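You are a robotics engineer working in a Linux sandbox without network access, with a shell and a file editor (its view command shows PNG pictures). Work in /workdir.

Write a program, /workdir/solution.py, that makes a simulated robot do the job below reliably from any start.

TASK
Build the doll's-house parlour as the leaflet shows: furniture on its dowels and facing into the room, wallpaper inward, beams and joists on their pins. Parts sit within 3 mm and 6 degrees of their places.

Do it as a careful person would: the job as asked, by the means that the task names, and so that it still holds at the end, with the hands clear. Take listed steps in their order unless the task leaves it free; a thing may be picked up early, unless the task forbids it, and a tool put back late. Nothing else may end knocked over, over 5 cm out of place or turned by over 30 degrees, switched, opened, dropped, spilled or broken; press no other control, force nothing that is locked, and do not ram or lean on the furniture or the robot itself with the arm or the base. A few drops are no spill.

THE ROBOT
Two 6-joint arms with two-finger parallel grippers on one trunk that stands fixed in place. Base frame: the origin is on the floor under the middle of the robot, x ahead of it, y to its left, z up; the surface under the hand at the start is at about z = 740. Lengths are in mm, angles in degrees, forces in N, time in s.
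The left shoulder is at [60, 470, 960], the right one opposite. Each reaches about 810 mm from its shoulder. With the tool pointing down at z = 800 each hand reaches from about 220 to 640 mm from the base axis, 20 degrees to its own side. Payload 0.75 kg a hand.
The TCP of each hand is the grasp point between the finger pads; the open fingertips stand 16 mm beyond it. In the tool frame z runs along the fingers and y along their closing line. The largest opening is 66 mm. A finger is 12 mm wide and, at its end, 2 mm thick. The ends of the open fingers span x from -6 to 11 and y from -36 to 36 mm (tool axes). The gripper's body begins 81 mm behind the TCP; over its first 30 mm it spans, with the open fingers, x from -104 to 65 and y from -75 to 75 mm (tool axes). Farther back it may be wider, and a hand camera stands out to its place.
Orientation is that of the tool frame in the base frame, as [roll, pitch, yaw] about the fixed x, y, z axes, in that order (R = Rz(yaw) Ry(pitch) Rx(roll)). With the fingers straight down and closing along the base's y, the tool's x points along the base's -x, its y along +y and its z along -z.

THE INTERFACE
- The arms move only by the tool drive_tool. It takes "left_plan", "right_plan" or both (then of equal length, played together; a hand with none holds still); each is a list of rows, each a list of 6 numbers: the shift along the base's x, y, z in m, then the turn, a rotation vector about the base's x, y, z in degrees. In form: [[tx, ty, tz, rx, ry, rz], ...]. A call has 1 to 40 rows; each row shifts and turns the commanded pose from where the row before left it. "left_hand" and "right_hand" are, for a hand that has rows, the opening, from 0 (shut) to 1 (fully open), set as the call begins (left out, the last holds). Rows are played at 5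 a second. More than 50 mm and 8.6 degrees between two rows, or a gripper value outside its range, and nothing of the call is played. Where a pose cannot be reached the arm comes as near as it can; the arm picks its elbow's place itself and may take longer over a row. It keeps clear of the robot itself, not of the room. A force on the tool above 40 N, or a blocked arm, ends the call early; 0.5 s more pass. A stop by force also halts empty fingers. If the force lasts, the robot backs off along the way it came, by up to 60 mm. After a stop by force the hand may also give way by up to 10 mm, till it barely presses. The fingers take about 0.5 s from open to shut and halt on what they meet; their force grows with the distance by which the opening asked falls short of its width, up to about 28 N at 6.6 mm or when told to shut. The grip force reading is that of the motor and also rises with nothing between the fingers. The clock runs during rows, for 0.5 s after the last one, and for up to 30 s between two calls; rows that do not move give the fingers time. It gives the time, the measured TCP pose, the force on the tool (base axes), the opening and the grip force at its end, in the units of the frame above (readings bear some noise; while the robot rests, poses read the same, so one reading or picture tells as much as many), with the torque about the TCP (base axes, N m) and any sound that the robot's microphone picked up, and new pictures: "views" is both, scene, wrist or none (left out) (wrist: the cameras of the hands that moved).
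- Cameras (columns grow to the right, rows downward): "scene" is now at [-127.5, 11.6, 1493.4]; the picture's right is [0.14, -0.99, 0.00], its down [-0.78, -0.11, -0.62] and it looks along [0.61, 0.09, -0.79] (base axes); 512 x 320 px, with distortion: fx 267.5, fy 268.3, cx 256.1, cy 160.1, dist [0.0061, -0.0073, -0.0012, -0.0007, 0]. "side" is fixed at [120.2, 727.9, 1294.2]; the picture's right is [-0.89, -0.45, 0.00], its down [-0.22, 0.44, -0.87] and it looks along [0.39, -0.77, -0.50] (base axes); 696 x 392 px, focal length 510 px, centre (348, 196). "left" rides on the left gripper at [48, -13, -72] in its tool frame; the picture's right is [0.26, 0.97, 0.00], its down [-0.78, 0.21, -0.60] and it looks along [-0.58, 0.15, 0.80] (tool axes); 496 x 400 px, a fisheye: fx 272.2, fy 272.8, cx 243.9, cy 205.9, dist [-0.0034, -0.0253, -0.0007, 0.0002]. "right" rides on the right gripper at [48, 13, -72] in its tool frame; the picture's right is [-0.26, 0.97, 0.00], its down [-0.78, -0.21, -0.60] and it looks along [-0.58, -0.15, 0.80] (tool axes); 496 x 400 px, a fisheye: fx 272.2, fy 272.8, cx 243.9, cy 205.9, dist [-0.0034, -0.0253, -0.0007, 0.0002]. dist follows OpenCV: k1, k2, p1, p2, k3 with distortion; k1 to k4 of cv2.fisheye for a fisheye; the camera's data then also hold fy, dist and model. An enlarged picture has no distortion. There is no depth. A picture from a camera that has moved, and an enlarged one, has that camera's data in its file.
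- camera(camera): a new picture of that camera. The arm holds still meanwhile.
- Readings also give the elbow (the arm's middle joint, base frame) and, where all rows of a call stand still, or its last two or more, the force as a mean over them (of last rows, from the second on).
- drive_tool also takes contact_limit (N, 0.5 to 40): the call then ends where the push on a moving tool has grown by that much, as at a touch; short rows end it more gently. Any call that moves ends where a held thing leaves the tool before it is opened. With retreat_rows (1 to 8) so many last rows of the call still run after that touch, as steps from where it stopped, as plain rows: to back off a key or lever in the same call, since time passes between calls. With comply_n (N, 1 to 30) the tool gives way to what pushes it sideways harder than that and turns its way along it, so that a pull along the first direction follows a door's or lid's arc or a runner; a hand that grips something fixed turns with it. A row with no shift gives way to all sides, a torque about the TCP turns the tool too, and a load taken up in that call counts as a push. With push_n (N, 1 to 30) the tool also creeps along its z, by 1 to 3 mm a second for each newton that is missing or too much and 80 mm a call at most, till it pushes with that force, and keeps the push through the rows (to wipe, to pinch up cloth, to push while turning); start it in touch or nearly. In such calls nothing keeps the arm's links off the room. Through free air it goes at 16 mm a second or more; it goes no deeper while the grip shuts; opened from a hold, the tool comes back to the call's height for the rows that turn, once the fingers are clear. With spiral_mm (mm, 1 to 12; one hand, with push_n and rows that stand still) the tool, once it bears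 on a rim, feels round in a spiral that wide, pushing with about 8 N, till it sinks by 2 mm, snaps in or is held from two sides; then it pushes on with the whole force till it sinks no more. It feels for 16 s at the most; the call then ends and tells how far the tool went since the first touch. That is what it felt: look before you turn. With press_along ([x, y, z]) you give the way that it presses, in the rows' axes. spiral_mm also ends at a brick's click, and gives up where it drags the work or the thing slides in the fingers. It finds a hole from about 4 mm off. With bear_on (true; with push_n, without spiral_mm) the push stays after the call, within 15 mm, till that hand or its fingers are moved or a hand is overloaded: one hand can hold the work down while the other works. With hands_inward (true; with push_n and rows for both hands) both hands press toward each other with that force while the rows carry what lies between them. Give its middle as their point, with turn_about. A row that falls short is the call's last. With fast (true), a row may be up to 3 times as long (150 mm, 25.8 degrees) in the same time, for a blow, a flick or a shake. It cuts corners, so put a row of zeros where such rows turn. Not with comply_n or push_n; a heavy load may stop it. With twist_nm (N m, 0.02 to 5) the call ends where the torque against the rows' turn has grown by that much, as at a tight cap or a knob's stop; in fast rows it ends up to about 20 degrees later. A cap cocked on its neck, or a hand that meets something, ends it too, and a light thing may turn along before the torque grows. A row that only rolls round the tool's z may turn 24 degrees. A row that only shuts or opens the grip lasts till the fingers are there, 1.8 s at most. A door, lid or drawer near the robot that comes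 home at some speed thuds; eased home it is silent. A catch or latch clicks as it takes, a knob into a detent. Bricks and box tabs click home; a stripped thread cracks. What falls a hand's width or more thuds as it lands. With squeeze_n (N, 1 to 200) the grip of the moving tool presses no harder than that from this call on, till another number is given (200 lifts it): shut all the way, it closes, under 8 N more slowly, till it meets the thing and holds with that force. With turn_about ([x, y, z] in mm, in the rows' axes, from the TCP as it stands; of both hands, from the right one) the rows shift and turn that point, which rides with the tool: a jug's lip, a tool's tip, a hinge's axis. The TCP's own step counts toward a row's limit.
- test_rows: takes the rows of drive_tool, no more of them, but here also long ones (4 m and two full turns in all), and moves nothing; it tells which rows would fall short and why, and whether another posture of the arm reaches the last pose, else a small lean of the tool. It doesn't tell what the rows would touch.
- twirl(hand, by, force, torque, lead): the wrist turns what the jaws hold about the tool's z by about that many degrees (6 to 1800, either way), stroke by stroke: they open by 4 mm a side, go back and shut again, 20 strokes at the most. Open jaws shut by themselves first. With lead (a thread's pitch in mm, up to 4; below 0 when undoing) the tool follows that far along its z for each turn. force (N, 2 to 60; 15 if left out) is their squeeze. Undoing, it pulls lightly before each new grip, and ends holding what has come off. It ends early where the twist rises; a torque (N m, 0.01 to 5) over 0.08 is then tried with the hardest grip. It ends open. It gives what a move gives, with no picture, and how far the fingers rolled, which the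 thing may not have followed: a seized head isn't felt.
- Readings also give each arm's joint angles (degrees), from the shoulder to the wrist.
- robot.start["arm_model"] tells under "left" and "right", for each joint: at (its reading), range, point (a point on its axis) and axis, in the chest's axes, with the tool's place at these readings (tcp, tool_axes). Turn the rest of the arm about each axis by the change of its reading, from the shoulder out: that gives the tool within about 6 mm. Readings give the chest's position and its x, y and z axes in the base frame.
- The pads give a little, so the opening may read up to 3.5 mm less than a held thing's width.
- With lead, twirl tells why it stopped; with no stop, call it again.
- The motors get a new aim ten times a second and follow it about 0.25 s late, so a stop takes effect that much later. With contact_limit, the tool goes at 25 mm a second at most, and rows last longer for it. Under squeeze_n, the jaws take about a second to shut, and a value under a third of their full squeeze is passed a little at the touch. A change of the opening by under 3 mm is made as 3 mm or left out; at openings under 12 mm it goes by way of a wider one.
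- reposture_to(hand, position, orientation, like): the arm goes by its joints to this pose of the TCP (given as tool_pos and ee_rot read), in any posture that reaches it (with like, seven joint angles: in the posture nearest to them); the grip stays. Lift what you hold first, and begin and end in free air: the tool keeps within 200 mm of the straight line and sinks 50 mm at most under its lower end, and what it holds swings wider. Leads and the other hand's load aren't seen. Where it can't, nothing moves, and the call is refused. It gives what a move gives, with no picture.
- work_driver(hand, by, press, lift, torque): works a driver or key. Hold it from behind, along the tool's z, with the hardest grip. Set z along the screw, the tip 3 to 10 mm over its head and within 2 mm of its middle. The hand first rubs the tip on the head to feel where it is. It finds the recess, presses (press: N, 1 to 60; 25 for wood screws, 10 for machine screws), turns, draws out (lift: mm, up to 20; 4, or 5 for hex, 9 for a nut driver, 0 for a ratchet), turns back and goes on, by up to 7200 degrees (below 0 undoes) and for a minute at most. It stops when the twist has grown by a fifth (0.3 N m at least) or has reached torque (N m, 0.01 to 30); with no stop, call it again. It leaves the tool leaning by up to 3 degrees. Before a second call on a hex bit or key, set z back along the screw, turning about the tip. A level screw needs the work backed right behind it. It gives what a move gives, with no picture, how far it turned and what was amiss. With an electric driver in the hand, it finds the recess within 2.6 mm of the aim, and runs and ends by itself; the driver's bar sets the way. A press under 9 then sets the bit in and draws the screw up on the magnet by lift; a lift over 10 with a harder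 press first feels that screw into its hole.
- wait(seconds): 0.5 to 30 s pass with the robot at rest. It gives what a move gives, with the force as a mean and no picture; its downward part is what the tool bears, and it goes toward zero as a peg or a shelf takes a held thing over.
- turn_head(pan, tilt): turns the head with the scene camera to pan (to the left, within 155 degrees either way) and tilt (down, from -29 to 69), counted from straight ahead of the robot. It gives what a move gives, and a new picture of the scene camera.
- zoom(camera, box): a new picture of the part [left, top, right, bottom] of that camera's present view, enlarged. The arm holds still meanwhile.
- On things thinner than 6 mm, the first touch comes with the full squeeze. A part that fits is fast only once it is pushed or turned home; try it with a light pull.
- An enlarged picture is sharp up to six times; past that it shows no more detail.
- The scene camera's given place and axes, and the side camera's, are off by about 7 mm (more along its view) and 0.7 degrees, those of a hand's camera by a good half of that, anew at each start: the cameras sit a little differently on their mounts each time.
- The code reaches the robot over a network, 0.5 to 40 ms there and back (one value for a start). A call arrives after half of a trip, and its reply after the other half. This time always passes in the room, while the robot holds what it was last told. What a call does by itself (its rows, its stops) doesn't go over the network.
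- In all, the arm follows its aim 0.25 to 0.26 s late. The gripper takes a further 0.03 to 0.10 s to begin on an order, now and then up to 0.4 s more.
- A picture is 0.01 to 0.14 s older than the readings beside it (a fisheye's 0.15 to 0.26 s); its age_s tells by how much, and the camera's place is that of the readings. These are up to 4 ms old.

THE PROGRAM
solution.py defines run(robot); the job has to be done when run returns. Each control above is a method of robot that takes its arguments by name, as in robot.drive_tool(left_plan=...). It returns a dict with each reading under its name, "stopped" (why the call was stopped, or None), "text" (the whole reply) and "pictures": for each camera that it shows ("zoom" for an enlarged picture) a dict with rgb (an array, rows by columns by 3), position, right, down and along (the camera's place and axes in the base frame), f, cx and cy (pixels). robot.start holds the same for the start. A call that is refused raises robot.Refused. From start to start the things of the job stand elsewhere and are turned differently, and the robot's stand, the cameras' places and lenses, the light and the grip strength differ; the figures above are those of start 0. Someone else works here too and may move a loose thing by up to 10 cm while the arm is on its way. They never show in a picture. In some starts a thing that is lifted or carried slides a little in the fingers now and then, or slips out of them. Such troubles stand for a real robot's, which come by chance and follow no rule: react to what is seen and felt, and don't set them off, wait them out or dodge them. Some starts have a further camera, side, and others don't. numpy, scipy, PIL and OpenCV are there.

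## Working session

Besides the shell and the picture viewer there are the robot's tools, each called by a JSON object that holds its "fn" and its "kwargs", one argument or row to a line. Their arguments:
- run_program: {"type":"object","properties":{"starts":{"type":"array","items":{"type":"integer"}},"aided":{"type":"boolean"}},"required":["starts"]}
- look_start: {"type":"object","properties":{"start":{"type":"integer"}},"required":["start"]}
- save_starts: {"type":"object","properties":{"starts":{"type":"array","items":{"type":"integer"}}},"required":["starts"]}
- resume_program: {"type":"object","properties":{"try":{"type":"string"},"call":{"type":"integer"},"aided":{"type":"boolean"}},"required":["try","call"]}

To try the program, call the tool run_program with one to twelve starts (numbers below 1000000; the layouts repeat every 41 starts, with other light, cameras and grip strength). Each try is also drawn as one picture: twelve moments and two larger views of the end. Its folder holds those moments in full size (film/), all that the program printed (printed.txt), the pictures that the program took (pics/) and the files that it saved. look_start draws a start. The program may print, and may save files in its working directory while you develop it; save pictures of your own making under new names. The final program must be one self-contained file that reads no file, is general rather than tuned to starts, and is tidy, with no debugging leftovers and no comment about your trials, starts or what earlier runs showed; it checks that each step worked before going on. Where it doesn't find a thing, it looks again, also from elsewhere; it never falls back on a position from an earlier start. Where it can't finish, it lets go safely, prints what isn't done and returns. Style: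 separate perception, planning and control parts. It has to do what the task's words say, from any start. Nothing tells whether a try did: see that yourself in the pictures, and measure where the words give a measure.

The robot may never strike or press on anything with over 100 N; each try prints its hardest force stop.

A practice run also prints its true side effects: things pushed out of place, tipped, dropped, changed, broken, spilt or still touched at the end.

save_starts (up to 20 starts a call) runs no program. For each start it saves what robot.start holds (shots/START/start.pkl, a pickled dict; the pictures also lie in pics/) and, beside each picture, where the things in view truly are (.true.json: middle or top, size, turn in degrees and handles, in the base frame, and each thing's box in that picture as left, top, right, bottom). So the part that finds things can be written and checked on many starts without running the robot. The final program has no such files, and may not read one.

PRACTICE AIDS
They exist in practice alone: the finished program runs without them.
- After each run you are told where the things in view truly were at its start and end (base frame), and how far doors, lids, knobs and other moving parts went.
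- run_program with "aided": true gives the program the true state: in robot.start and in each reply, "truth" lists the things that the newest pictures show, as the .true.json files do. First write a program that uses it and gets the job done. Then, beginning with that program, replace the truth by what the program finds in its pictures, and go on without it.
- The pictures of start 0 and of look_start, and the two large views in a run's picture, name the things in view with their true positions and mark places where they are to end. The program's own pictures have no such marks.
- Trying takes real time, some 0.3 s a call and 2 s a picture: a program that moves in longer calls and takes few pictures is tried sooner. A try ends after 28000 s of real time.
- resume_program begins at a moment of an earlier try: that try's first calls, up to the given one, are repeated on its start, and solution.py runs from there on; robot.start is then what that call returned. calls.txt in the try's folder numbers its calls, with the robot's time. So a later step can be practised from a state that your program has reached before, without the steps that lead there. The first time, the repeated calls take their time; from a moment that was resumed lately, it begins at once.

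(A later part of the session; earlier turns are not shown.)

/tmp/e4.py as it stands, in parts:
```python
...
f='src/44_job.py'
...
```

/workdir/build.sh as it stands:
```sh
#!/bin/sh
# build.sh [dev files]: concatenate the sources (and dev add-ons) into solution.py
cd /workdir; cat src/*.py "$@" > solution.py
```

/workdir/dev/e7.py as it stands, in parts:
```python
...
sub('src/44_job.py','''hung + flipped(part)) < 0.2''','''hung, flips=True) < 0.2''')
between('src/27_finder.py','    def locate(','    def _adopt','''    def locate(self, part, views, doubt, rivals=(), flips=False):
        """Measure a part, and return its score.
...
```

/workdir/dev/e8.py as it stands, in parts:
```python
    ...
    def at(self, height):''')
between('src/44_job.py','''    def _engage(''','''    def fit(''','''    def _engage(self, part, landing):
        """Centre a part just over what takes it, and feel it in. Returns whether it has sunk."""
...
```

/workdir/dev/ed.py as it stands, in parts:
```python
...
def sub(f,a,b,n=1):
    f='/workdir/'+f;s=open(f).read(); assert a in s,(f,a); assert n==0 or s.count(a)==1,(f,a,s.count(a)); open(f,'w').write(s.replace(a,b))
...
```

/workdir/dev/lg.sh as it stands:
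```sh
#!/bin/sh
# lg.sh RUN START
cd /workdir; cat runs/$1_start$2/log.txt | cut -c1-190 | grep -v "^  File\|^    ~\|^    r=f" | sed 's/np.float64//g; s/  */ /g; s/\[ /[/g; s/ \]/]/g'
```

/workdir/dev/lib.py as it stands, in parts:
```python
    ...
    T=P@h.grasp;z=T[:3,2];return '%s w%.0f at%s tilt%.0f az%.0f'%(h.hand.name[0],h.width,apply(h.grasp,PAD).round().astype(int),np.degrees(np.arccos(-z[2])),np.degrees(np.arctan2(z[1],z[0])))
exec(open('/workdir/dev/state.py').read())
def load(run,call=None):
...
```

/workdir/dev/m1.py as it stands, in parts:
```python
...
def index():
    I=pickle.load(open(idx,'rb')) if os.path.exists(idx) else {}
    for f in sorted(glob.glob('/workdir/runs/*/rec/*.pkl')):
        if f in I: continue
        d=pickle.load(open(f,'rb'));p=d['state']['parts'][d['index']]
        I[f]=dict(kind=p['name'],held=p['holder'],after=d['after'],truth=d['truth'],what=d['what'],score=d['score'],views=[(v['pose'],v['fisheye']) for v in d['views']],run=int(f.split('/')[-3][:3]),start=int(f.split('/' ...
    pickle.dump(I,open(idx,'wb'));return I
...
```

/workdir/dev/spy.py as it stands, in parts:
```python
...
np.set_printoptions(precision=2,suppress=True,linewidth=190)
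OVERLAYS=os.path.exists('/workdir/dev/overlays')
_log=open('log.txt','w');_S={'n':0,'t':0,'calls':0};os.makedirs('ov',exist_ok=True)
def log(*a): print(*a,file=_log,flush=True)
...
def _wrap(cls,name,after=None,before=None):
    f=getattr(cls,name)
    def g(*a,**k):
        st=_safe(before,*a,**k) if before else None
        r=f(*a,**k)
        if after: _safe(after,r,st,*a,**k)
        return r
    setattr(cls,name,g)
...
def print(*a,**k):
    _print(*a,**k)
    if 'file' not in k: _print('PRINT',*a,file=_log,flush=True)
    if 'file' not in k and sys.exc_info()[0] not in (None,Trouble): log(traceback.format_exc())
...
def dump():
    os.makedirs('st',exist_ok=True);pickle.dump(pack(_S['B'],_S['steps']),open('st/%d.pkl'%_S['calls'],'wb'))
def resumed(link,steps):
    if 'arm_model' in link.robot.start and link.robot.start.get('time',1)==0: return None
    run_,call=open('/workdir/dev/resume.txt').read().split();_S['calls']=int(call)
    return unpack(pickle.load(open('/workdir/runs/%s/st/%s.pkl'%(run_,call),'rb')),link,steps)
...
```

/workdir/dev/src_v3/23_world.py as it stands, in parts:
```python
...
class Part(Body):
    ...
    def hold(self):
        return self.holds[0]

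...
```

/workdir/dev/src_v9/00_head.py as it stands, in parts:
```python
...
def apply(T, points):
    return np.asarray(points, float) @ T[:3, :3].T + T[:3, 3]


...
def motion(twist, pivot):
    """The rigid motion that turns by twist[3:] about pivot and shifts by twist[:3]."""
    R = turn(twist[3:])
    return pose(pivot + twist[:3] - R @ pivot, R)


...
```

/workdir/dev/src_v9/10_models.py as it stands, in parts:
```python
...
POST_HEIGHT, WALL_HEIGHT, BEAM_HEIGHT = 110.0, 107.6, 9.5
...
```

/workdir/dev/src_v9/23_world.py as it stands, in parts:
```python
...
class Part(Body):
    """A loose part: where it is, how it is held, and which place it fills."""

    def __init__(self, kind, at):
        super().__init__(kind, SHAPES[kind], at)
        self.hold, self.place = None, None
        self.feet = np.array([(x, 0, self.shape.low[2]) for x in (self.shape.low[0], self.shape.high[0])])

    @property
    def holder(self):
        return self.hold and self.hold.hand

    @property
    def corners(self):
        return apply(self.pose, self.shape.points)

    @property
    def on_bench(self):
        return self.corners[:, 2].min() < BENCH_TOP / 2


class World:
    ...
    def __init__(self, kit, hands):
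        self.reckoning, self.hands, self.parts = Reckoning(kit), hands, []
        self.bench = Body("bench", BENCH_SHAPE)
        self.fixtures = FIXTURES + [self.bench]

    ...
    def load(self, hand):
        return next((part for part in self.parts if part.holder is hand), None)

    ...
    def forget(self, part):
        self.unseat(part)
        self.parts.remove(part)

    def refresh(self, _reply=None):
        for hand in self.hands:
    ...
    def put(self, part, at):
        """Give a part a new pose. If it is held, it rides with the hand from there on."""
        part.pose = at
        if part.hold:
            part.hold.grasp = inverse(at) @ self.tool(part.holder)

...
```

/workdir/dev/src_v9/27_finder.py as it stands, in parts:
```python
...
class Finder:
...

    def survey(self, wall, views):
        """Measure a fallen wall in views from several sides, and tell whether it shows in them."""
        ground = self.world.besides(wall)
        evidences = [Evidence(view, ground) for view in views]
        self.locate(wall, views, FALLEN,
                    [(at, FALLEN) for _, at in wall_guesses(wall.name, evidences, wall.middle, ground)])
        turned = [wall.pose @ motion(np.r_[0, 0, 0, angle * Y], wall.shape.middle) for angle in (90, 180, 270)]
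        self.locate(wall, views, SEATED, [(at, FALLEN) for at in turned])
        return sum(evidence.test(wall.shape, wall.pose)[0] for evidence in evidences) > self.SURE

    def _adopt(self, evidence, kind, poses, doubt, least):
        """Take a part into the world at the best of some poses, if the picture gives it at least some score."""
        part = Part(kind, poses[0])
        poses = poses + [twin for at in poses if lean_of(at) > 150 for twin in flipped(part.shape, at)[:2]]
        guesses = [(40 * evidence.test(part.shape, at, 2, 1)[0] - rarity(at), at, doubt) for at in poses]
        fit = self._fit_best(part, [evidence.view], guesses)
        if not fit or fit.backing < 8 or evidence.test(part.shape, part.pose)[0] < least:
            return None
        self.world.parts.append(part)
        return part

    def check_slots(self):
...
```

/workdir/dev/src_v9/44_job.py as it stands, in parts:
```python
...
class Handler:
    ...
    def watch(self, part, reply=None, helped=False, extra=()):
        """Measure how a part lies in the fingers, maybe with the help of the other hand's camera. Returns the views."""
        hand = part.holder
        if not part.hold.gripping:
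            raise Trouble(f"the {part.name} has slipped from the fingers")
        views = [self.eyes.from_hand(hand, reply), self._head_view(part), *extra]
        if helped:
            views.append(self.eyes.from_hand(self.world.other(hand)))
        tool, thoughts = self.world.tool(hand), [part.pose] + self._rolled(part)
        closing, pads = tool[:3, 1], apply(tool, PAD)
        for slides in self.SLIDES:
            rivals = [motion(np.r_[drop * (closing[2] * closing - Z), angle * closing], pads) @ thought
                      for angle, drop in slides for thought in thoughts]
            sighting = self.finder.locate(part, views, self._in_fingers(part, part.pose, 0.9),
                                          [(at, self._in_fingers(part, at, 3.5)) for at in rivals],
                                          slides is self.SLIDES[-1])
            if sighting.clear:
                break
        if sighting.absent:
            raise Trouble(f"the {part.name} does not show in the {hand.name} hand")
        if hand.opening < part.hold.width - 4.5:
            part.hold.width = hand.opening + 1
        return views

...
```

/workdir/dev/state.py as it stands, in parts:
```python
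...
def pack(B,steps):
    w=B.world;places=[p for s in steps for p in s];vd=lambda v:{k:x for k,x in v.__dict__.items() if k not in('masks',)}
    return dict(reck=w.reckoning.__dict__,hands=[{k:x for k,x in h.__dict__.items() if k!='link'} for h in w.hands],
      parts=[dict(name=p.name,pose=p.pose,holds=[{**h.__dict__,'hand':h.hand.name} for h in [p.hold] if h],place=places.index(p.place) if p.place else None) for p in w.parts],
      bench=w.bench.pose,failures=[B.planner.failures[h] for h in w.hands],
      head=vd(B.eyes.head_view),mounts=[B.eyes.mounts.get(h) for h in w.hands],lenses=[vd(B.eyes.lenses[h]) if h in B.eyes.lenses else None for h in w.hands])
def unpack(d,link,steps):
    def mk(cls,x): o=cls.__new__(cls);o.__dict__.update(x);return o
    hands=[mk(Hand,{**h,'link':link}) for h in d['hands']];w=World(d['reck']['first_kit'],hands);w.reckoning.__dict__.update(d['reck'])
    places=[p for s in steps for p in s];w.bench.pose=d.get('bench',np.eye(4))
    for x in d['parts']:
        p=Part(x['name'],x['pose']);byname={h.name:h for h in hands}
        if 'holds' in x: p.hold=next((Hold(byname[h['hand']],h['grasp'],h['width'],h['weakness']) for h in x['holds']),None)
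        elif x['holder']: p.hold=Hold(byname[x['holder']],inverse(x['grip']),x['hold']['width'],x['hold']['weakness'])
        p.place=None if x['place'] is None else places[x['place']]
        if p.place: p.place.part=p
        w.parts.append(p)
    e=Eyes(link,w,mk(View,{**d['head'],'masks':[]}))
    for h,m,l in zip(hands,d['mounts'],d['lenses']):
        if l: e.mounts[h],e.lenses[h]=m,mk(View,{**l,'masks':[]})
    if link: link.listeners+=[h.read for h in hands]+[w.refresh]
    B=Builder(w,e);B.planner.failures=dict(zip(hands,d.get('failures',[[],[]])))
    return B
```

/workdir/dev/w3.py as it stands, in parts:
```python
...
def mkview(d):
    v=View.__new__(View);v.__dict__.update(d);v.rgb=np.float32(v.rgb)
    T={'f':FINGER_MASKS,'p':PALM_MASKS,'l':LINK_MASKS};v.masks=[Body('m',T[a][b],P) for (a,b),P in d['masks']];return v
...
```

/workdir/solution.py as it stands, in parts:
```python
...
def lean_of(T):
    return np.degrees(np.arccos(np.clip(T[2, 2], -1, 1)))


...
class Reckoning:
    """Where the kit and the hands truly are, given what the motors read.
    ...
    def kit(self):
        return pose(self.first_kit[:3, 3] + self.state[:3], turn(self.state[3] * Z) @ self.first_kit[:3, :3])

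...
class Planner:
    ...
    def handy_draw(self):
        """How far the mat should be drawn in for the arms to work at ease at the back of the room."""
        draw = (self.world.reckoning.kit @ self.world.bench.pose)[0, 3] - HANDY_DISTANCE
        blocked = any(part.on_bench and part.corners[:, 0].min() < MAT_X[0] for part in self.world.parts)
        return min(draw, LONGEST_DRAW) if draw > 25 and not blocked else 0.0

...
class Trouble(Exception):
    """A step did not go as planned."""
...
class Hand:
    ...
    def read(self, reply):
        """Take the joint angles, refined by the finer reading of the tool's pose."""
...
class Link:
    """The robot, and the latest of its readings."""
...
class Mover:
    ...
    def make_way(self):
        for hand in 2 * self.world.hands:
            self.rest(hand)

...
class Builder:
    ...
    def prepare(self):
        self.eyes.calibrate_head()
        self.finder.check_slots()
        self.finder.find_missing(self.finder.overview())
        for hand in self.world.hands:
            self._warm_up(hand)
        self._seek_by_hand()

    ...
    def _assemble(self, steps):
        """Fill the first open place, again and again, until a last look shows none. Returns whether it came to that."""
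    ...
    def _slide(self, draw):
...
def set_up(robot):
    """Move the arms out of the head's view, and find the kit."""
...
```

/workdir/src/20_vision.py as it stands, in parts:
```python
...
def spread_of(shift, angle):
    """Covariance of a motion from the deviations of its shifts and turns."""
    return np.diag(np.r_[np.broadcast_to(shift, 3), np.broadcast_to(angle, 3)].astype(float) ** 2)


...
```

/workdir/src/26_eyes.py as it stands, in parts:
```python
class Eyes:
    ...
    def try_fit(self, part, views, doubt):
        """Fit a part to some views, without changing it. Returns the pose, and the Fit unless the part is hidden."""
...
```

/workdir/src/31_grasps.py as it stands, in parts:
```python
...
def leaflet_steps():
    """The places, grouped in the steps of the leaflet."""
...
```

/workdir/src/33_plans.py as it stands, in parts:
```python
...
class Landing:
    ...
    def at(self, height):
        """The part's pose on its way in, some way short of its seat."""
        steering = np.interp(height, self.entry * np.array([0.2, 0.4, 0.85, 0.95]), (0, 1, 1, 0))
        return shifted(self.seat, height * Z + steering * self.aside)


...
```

{"fn": "resume_program", "kwargs": {
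  "try": "046_start271",
  "call": 701,
  "aided": true
}}

```text
start 271: the program ran to its end; ended at 1657 s after 164 calls; force stops 0; side effects: none; picture: runs/047_start271/film.png
truly, at the start (base frame, mm): model fireplace middle [417.0, -100.0, 776.0], turned -110.0 degrees; model dresser middle [382.0, -537.0, 749.0], turned 174.0 degrees; model longcase clock middle [468.0, -432.0, 792.0], turned -90.0 degrees; round model table middle [435.0, -266.0, 766.0], turned 34.0 degrees; model armchair middle [501.0, -495.0, 768.0], turned 52.0 degrees; slotted corner post middle [415.0, 270.0, 819.0], turned -90.0 degrees; slotted corner post middle [415.0, 218.0, 819.0], turned -90.0 degrees; slotted corner post middle [415.0, 166.0, 819.0], turned -90.0 degrees; slotted corner post middle [415.0, 114.0, 819.0], turned -90.0 degrees; long wall panel middle [656.0, 192.0, 804.0], turned -90.0 degrees; window wall panel middle [587.0, 192.0, 804.0], turned -90.0 degrees; door wall panel middle [513.0, 192.0, 804.0], turned -90.0 degrees; long ceiling beam middle [662.0, -355.0, 767.0], turned -90.0 degrees; pale ceiling joist middle [566.0, -356.0, 762.0], turned -90.0 degrees; long ceiling beam middle [614.0, -355.0, 767.0], turned -90.0 degrees; pale ceiling joist middle [523.0, -355.0, 762.0], turned -90.0 degrees
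truly, at the end (base frame, mm): model fireplace middle [611.0, -80.0, 794.0], turned -90.0 degrees; model dresser middle [612.0, -19.0, 807.0], turned -90.0 degrees; model longcase clock middle [612.0, -143.0, 810.0], turned -90.0 degrees; round model table middle [541.0, -48.0, 784.0], turned 177.0 degrees; model armchair middle [546.0, -122.0, 790.0], turned -125.0 degrees; slotted corner post middle [494.0, 20.0, 823.0], turned -90.0 degrees; slotted corner post middle [495.0, -180.0, 823.0], turned -90.0 degrees; slotted corner post middle [625.0, -180.0, 823.0], turned -90.0 degrees; slotted corner post middle [625.0, 20.0, 823.0], turned 180.0 degrees; long wall panel middle [624.0, -80.0, 822.0], turned -90.0 degrees; window wall panel middle [559.0, 20.0, 822.0], turned 0.0 degrees; door wall panel middle [559.0, -180.0, 822.0], turned 180.0 degrees; long ceiling beam middle [494.0, -80.0, 878.0], turned -90.0 degrees; pale ceiling joist middle [559.0, -44.0, 892.0], turned 0.0 degrees; long ceiling beam middle [625.0, -80.0, 887.0], turned -90.0 degrees; pale ceiling joist middle [560.0, -115.0, 892.0], turned 180.0 degrees
[] c865 cpu 48 wall 1614
```

```bash
cd /workdir; dev/lg.sh 047 271 | head -48 | cut -c1-190; cd dev; cat > y5.py <<'EOF'
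from w3 import *
def one(f):
    r=pickle.load(open(f,'rb'))
    if r['what']!='locate' or r['truth'] is None: return
    steps=leaflet_steps();B=unpack(r['state'],None,steps);p=B.world.parts[r['index']]
    if p.name not in('post','beam') or len(r['views'])<2: return
    views=[mkview(v) for v in r['views']];w=[];at=r['after']
    for p.pose in (at,at@motion(np.r_[0,0,0,180*X],{'post':POST_HEIGHT,'beam':BEAM_HEIGHT}[p.name]/2*Z)):
        fit=B.eyes.try_fit(p,views,spread_of(0.6,0.6))[1];w.append(fit.worth if fit else 0)
    return f[14:-4],p.name,bool(p.hold),len(views),w[0]-w[1],np.linalg.norm(apply(at,p.shape.middle)-r['truth']['centre'])
fs=sorted(glob.glob('/workdir/runs/04[1367]_*/rec/*.pkl'))
with Pool(2) as P: R=[x for x in P.map(one,fs) if x]
for k in('post','beam'):
    m=np.array([x[4] for x in R if x[1]==k]);print(k,len(m),np.percentile(m,[0,5,25,50,75,100]))
for x in R:
    if x[4]<8: print(x[0],x[1],x[2],x[3],'%.0f err %.1f'%x[4:])
EOF
time OMP_NUM_THREADS=1 python3 y5.py
```

```text
REVIEW c701
 KIT True moved [0.02 -0.01 0.] at [-83.36 0.13 -0.02] F 0 0 c702
SLIDE MAT 86.0 c704
SLID c704
REVIEW c704
 KIT True moved [0.01 0.01 0.] at [-83.36 0.15 -0.02] F 0 0 c705
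PART beam c707 cpu 2 wall 1209
 plan beam 58.7 ['SCOOP r w10 at[47 6 5] tilt1 az4'] 5.6s
 route r 11 rows clear [40 40 40 40 40 40 40 40 40 40 22] 0.0s
 look r [1.43 1.23 0.31 0.12 -0.31 -0.01] sd [0.35 0.33 0.38 0.1 0.1 0.09]
 travel r err [-0.18 -1.26 0.09 -0.09 0.24 -0.05] q [11. 56. 50. 3. 73. -82.] t 1394 c710
 fit#1 beam free d [0.9 -0.4 -0.3 -0.4 -1.6 -0.2] ('sh 0.77 b176', [26, 48]) at [149.8 -226.4 -1.3] lean 93.1 yaw -89.3 ERR [-9. -0.4 -0.8] tilt 93/90 yaw -89/-89
 rec1 beam BAD 
 glide r by [0.1 0.6 -20.2] err [1.4 -1.1 1. 0.3 -0.1 -0.5] F [2. -0. -2.] op 17.2
 fit#2 beam free d [-0. -0.1 0.2 0.1 -2. -0.] ('sh 0.73 b53', [26]) at [149.8 -226.4 -1.1] lean 95.0 yaw -89.3 ERR [-9. -0.4 -0.9] tilt 95/90 yaw -89/-89
 rec2 beam BAD 
 glide r by [-0.4 1.3 -14.7] err [1. 0. 0.4 0.1 -0.2 0.2] F [3. 1. -0.] op 17.2
 fit#3 beam free d [-0.1 -0. -0. -0.3 0.3 0.1] ('sh 0.59 b44', [36]) at [149.7 -226.4 -1.1] lean 94.7 yaw -89.2 ERR [-9.1 -0.5 -0.9] tilt 95/90 yaw -89/-89
 rec3 beam BAD 
 open r 0 -> 8.9 grip 33.1 F [2. 1. -0.]
 open r 0 -> 8.9 grip 33.1 F [2. -0. -0.]
 closed right 9.5 8.9 c715
 glide r by [-0.4 0. 32.] err [2.8 0.2 4.6 0.1 -0.6 -0.1] F [3. 0. 0.] op 8.9
 fit#4 beam held d [1.3 -0.3 -1.2 1.5 -3.2 0.7] ('sh 0.75 b234', [30, 53]) at [155.5 -226.3 35.3] lean 99.2 yaw -88.6 ERR [-7.3 -1.4 -2.3] tilt 99/85 yaw -89/-89
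 rec4 beam BAD 
 SLIDE beam tool axes [0.5 -1.28 2.89 3.22 -1.53 -0.49] down [-0. 0.1 0.99] c717
 plan beam 6.4 ['r w10 at[46 9 6] tilt6 az0', 'l w18 at[-10 0 1] tilt50 az-90'] 1.5s
 route r 14 rows clear [40 40 36 38 40 40 40 40 40 40 36 40 40 30] 0.1s
 travel r err [3.83 -5.26 -0.76 -0.11 0.18 -0.2] q [19. 26. 116. 62. 71. -79.] t 1412 c718
 route l 15 rows clear [40 40 40 40 40 40 40 40 40 40 39 40 40 26 24] 0.0s
 travel l err [-1.48 2.55 2.7 -0.07 -0.13 0.01] q [55. 46. 60. 41. 44. 59.] t 1416 c719
 fit#5 beam held d [-0.1 -0.7 0.2 -1. 0.3 0.4] ('sh 0.65 b189', [17, 40, 42]) at [-137.5 -82.2 106.6] lean 45.1 yaw -132.4 ERR [-7.1 0.3 5.3] tilt 45/138 yaw -132/-132
 rec5 beam BAD 
 glide l by [1.2 -16.8 -17.] err [1.4 -2.3 -1. 0. 0.3 0.2] F [2. -2. -0.] op 32.0
 fit#6 beam held d [0.2 0.1 -0.7 -0.3 1. -0.2] ('sh 0.58 b70', [36]) at [-137.4 -81.9 106.1] lean 44.3 yaw -132.8 ERR [-6. 0.6 4.8] tilt 44/138 yaw -133/-132
 rec6 beam BAD 
 glide l by [-1.7 -7.5 -9.8] err [0.8 -0.3 -1.3 -0. 0.2 -0.1] F [0. -0. -1.] op 32.0
 fit#7 beam held d [0. 0.2 0.4 -0.2 0. -0.1] ('sh 0.54 b64', [37]) at [-137.7 -81.8 106.5] lean 44.3 yaw -132.9 ERR [-6.2 0.8 5.3] tilt 44/138 yaw -133/-132
 rec7 beam BAD faint
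 open l 0 -> 16.8 grip 33.3 F [1. -3. 0.]
 open l 0 -> 16.8 grip 33.2 F [1. -2. 0.]
 closed left 18.0 16.8 c725
 open r 19.5 -> 19.8 grip 0.1 F [1. 1. -0.]
 glide r by [19.8 -31.2 25.7] err [-2.6 0.9 2.1 -0. -0.1 0.1] F [-0. -1. 0.] op 19.8
 fit#8 beam held d [0.6 0.6 0.2 -0.4 -1. 0.7] ('sh 0.68 b262', [36, 42, 33]) at [-137.4 -81. 106.4] lean 45.5 yaw -131.9 ERR [-6. 1.6 5.1] tilt 45/138 yaw -132/-132
 rec8 beam BAD 
 route r 9 rows clear [40 40 40 40 40 40 40 40 40] 0.0s
 plan beam 0.5 ['l w18 at[-9 0 -1] tilt44 az-96'] 1.4s
post 80 [-12.73   3.23  16.34  26.67  36.55  76.59]
beam 23 [-46.6  -40.64 -18.36  -0.22   9.84  24.6 ]
041_start85/rec/019 beam True 3 2 err 2.5
043_start150/rec/016 beam True 3 -4 err 1.3
043_start150/rec/017 beam True 3 -11 err 0.7
046_start264/rec/006 post True 2 6 err 1.1
046_start264/rec/007 post True 2 4 err 0.8
046_start264/rec/008 post True 3 3 err 0.8
046_start264/rec/009 post True 3 3 err 0.8
046_start264/rec/010 post True 3 3 err 1.0
046_start264/rec/011 post True 3 3 err 1.0
046_start266/rec/007 beam True 2 4 err 2.0
046_start266/rec/008 beam True 2 -0 err 1.9
046_start271/rec/003 post True 2 -10 err 1.3
046_start271/rec/004 post True 2 -13 err 1.4
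046_start275/rec/002 post True 2 3 err 0.3
046_start275/rec/003 post True 2 6 err 0.6
046_start275/rec/006 beam True 3 1 err 1.3
046_start275/rec/007 beam True 3 -0 err 0.9
047_start271/rec/001 beam False 2 1 err 9.1
047_start271/rec/004 beam True 2 -4 err 7.7
047_start271/rec/005 beam True 3 -12 err 8.9
047_start271/rec/008 beam True 3 -26 err 8.0
047_start271/rec/009 beam True 2 -33 err 9.4
047_start271/rec/010 beam True 3 -47 err 8.7
047_start271/rec/011 beam True 3 -37 err 9.2
047_start271/rec/012 beam True 3 -41 err 8.8
047_start271/rec/013 beam False 3 -25 err 8.8
real	0m4.168s
user	0m6.285s
sys	0m0.345s
```

```bash
cd /workdir && python3 - <<'EOF'
import sys; sys.path.insert(0,'/workdir/dev')
from ed import *
sub('src/23_world.py','''    """A loose part: where it is, how it is held, and which place it fills."""
''','''    """A loose part: where it is, how it is held, which place it fills, and how much says that it is that way up."""
''')
sub('src/23_world.py','''        self.hold, self.place = None, None
''','''        self.hold, self.place, self.way_up = None, None, 0.0
''')
sub('src/23_world.py','''        self.reckoning, self.hands, self.parts = Reckoning(kit), hands, []
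''','''        self.reckoning, self.hands, self.parts, self.strayed = Reckoning(kit), hands, [], set()
''')
sub('src/23_world.py','''        self.parts.remove(part)
''','''        self.parts.remove(part)
        self.strayed.add(part.name)
''')
sub('src/27_finder.py','''    def survey(self, wall, views):''','''    def check_way_up(self, part, views):
        """A fallen post or beam looks much the same upside down. Turns it over if its views so far speak for that.

        Returns whether it was the way up that was thought.
        """
        height = {"post": POST_HEIGHT, "beam": BEAM_HEIGHT}.get(part.name)
        if height is None or part.name not in self.world.strayed:
            return True
        turned = part.pose @ motion(np.r_[0, 0, 0, 180 * X], height / 2 * Z)
        for sign, part.pose in ((-1, turned), (1, part.pose)):
            _, fit = self.eyes.try_fit(part, views, spread_of(0.6, 0.6))
            part.way_up += sign * fit.worth if fit else 0
        if part.way_up > -12:
            return True
        part.way_up = 0.0
        self.world.put(part, turned)
        return False

    def survey(self, wall, views):''')
sub('src/27_finder.py','''            return None
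        self.world.parts.append(part)
''','''            return None
        part.way_up = 25.0 * (lean_of(part.pose) < 25)
        self.world.parts.append(part)
''')
sub('src/44_job.py','''        if hand.opening < part.hold.width - 4.5:''','''        if not self.finder.check_way_up(part, views):
            raise Trouble(f"the {part.name} is the other way up")
        if hand.opening < part.hold.width - 4.5:''')
sub('dev/state.py',"w.bench.pose=d.get('bench',np.eye(4))","w.bench.pose=d.get('bench',np.eye(4));w.strayed=set(d.get('strayed',['beam']))")
sub('dev/state.py',"bench=w.bench.pose,","bench=w.bench.pose,strayed=list(w.strayed),")
EOF
cat >> dev/spy.py <<'EOF'
_wrap(Finder,'check_way_up',lambda r,st,s,p,v:(st!=p.way_up or not r) and log('  WAYUP',p.name,r,'%.0f -> %.0f'%(st,p.way_up)),lambda s,p,v:p.way_up)
EOF
./build.sh; python3 dev/chk.py; awk 'length>120' solution.py; ./build.sh dev/spy.py dev/state.py dev/rec.py dev/x6.py; cat dev/x9.py
```

```text
undefined set()
unused ['_', '_reply']

# ---------------- drop test: posts and walls only, walls let go in travel ----------------
os.makedirs('fall',exist_ok=True);_D={'left':{},'n':0,'rng':None,'armed':False}
class Dropped(Trouble): pass
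_tv=Mover.travel
def _travel(s,hand,tool,*a,**k):
    p=s.world.load(hand);rng=_D['rng']
    if p and _D['left'].get(p.name,0)>0 and rng.random()<0.6:
        route=s._route(hand,tool)
        if route:
            way=route[0];n=int(rng.integers(2,max(len(way)-2,3)));_D['left'][p.name]-=1
            hand.follow(s._readings(hand,way[:n]));log('DROP',p.name,'row',n,'of',len(way),'from',p.middle.round(),'lean %.0f'%lean_of(p.pose))
            hand.follow(s._readings(hand,way[n:n+3]),opening=16);s.open_to(hand,16);s.open_to(hand,0)
            raise Dropped('dropped')
    return _tv(s,hand,tool,*a,**k)
Mover.travel=_travel
_en=Handler._engage
def _engage(s,p,L):
    if _D['left'].get(p.name,0)>0:
        _D['left'][p.name]-=1;hand=p.holder
        if _D['rng'].random()<0.6: _en(s,p,L)
        log('DROP',p.name,'engage from',p.middle.round());s.mover.open_to(hand,16);s.mover.open_to(hand,0)
        raise Dropped('dropped')
    return _en(s,p,L)
Handler._engage=_engage
_wrap(Finder,'survey',lambda r,st,s,p,v:log(' SURVEY',p.name,r,len(v),p.middle.round(),tdesc(p),'c%d'%_S['calls']))
def _truewall(kind):
    bp=_S['B'].world.bench.pose
    for c in range(_S['calls'],_S['calls']-5,-1):
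        for t in _S['truth'].get(c,[]):
            if _kind(t)==kind: return dict(centre=apply(bp,t['centre']-_S['O']),yaw=t['yaw'],tilt=t['tilt'])
def _fm(s,views):
    miss=[k for k in s.missing() if k in WALLS]
    if not miss or 'B' not in _S or _D['rng'] is None: return
    t=_truewall(miss[0]);d=pack(_S['B'],_S['steps']);_D['n']+=1
    close=_vd(s.eyes.from_head(t['centre']+np.array(brick(*[both(SHAPES[miss[0]].radius)]*3)))) if t and not views[0].fisheye else None
    pickle.dump(dict(state=d,views=[_vd(v) for v in views],close=close,kind=miss[0],truth=t,call=_S['calls']),open('fall/%02d.pkl'%_D['n'],'wb'))
    log('FALL#%d'%_D['n'],miss,t,'fisheye' if views[0].fisheye else '')
_wrap(Finder,'find_missing',None,_fm)
NDROP=1
def run(robot):
    steps=_S['steps']=leaflet_steps();B=None;out=[]
    try:
        B=_S['B']=resumed(Link(robot),steps)
        if B is None: B=_S['B']=set_up(robot);B.prepare();B._slide(B.planner.handy_draw());_D['left']=dict.fromkeys(WALLS,NDROP)
        B._assemble(steps[2:3])
        _D['rng']=np.random.default_rng(int(abs(B.world.reckoning.kit[:3,3].sum())*1000))
        for step in steps[3:5]:
            for place in step:
                fails=drops=0
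                while fails<3 and time.time()-_T0<1500:
                    try: B._review()
                    except MISHAPS as m: print('review',m)
                    if place.part: break
                    try: B._fill(place,step,False)
                    except Dropped: drops+=1
                    except MISHAPS as m: fails+=1;print(place.kind[:4],str(m)[:50])
                out.append('%s d%d %s'%(place.kind[:4],drops,'ok' if place.part else 'FAIL'))
                B._free_hands()
                if not place.part and place.kind in B.finder.missing(): raise Trouble('lost')
    except Trouble as t: print('Stopped:',t)
    except Exception: log(traceback.format_exc());print('CRASH',traceback.format_exc()[-150:])
    if B: dump();B.mover.make_way()
    print(out,'c%d cpu %.0f wall %.0f'%(_S['calls'],time.process_time(),time.time()-_T0))
```

{"fn": "resume_program", "kwargs": {
  "try": "046_start271",
  "call": 701,
  "aided": true
}}

```text
start 271: the program ran to its end; ended at 1660 s after 165 calls; force stops 0; side effects: none; picture: runs/048_start271/film.png
truly, at the start (base frame, mm): model fireplace middle [417.0, -100.0, 776.0], turned -110.0 degrees; model dresser middle [382.0, -537.0, 749.0], turned 174.0 degrees; model longcase clock middle [468.0, -432.0, 792.0], turned -90.0 degrees; round model table middle [435.0, -266.0, 766.0], turned 34.0 degrees; model armchair middle [501.0, -495.0, 768.0], turned 52.0 degrees; slotted corner post middle [415.0, 270.0, 819.0], turned -90.0 degrees; slotted corner post middle [415.0, 218.0, 819.0], turned -90.0 degrees; slotted corner post middle [415.0, 166.0, 819.0], turned -90.0 degrees; slotted corner post middle [415.0, 114.0, 819.0], turned -90.0 degrees; long wall panel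 middle [656.0, 192.0, 804.0], turned -90.0 degrees; window wall panel middle [587.0, 192.0, 804.0], turned -90.0 degrees; door wall panel middle [513.0, 192.0, 804.0], turned -90.0 degrees; long ceiling beam middle [662.0, -355.0, 767.0], turned -90.0 degrees; pale ceiling joist middle [566.0, -356.0, 762.0], turned -90.0 degrees; long ceiling beam middle [614.0, -355.0, 767.0], turned -90.0 degrees; pale ceiling joist middle [523.0, -355.0, 762.0], turned -90.0 degrees
truly, at the end (base frame, mm): model fireplace middle [611.0, -80.0, 794.0], turned -90.0 degrees; model dresser middle [611.0, -19.0, 807.0], turned -90.0 degrees; model longcase clock middle [612.0, -143.0, 810.0], turned -90.0 degrees; round model table middle [541.0, -48.0, 784.0], turned 177.0 degrees; model armchair middle [546.0, -122.0, 790.0], turned -125.0 degrees; slotted corner post middle [494.0, 20.0, 823.0], turned -90.0 degrees; slotted corner post middle [494.0, -180.0, 823.0], turned -90.0 degrees; slotted corner post middle [625.0, -180.0, 823.0], turned -90.0 degrees; slotted corner post middle [624.0, 20.0, 823.0], turned 180.0 degrees; long wall panel middle [623.0, -81.0, 822.0], turned -90.0 degrees; window wall panel middle [558.0, 21.0, 822.0], turned 0.0 degrees; door wall panel middle [559.0, -180.0, 822.0], turned 180.0 degrees; long ceiling beam middle [494.0, -80.0, 887.0], turned -90.0 degrees; pale ceiling joist middle [559.0, -44.0, 892.0], turned 0.0 degrees; long ceiling beam middle [624.0, -80.0, 887.0], turned -90.0 degrees; pale ceiling joist middle [560.0, -116.0, 892.0], turned -180.0 degrees
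At the beam: the beam is the other way up
[] c866 cpu 49 wall 423
```

```bash
cd /workdir && rm -f dev/origin.txt && rm -rf dev/src_v10 && cp -r src dev/src_v10 && python3 - <<'EOF'
s=open('dev/x9.py').read()
s=s[:s.index("_wrap(Finder,'survey'")]
s+='''
def run(robot):
    steps=_S['steps']=leaflet_steps();B=None;out=[]
    try:
        B=_S['B']=resumed(Link(robot),steps)
        if B is None: B=_S['B']=set_up(robot);B.prepare();B._slide(B.planner.handy_draw());_D['left']=dict(post=1,beam=2,joist=1)
        _D['rng']=np.random.default_rng(int(abs(B.world.reckoning.kit[:3,3].sum())*1000))
        fill=B._fill
        def limited(*a):
            if time.time()-_T0>2900: raise KeyError('time')
            return fill(*a)
        B._fill=limited
        B._assemble(steps[2:])
    except Trouble as t: print('Stopped:',t)
    except KeyError as t: print('TIME',t)
    except Exception: log(traceback.format_exc());print('CRASH',traceback.format_exc()[-150:])
    if B: dump();B.mover.make_way()
    print([p.kind for s in steps[2:] for p in s if not p.part],'c%d cpu %.0f wall %.0f'%(_S['calls'],time.process_time(),time.time()-_T0))
'''
open('dev/x10.py','w').write(s)
EOF
grep -n "MISHAPS =" src/*.py; ./build.sh dev/spy.py dev/state.py dev/rec.py dev/x10.py; python3 -c "import ast;ast.parse(open('solution.py').read())"
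```

```text
src/40_hand.py:12:MISHAPS = (Trouble, ValueError, IndexError, ArithmeticError, RuntimeError, cv2.error)
```

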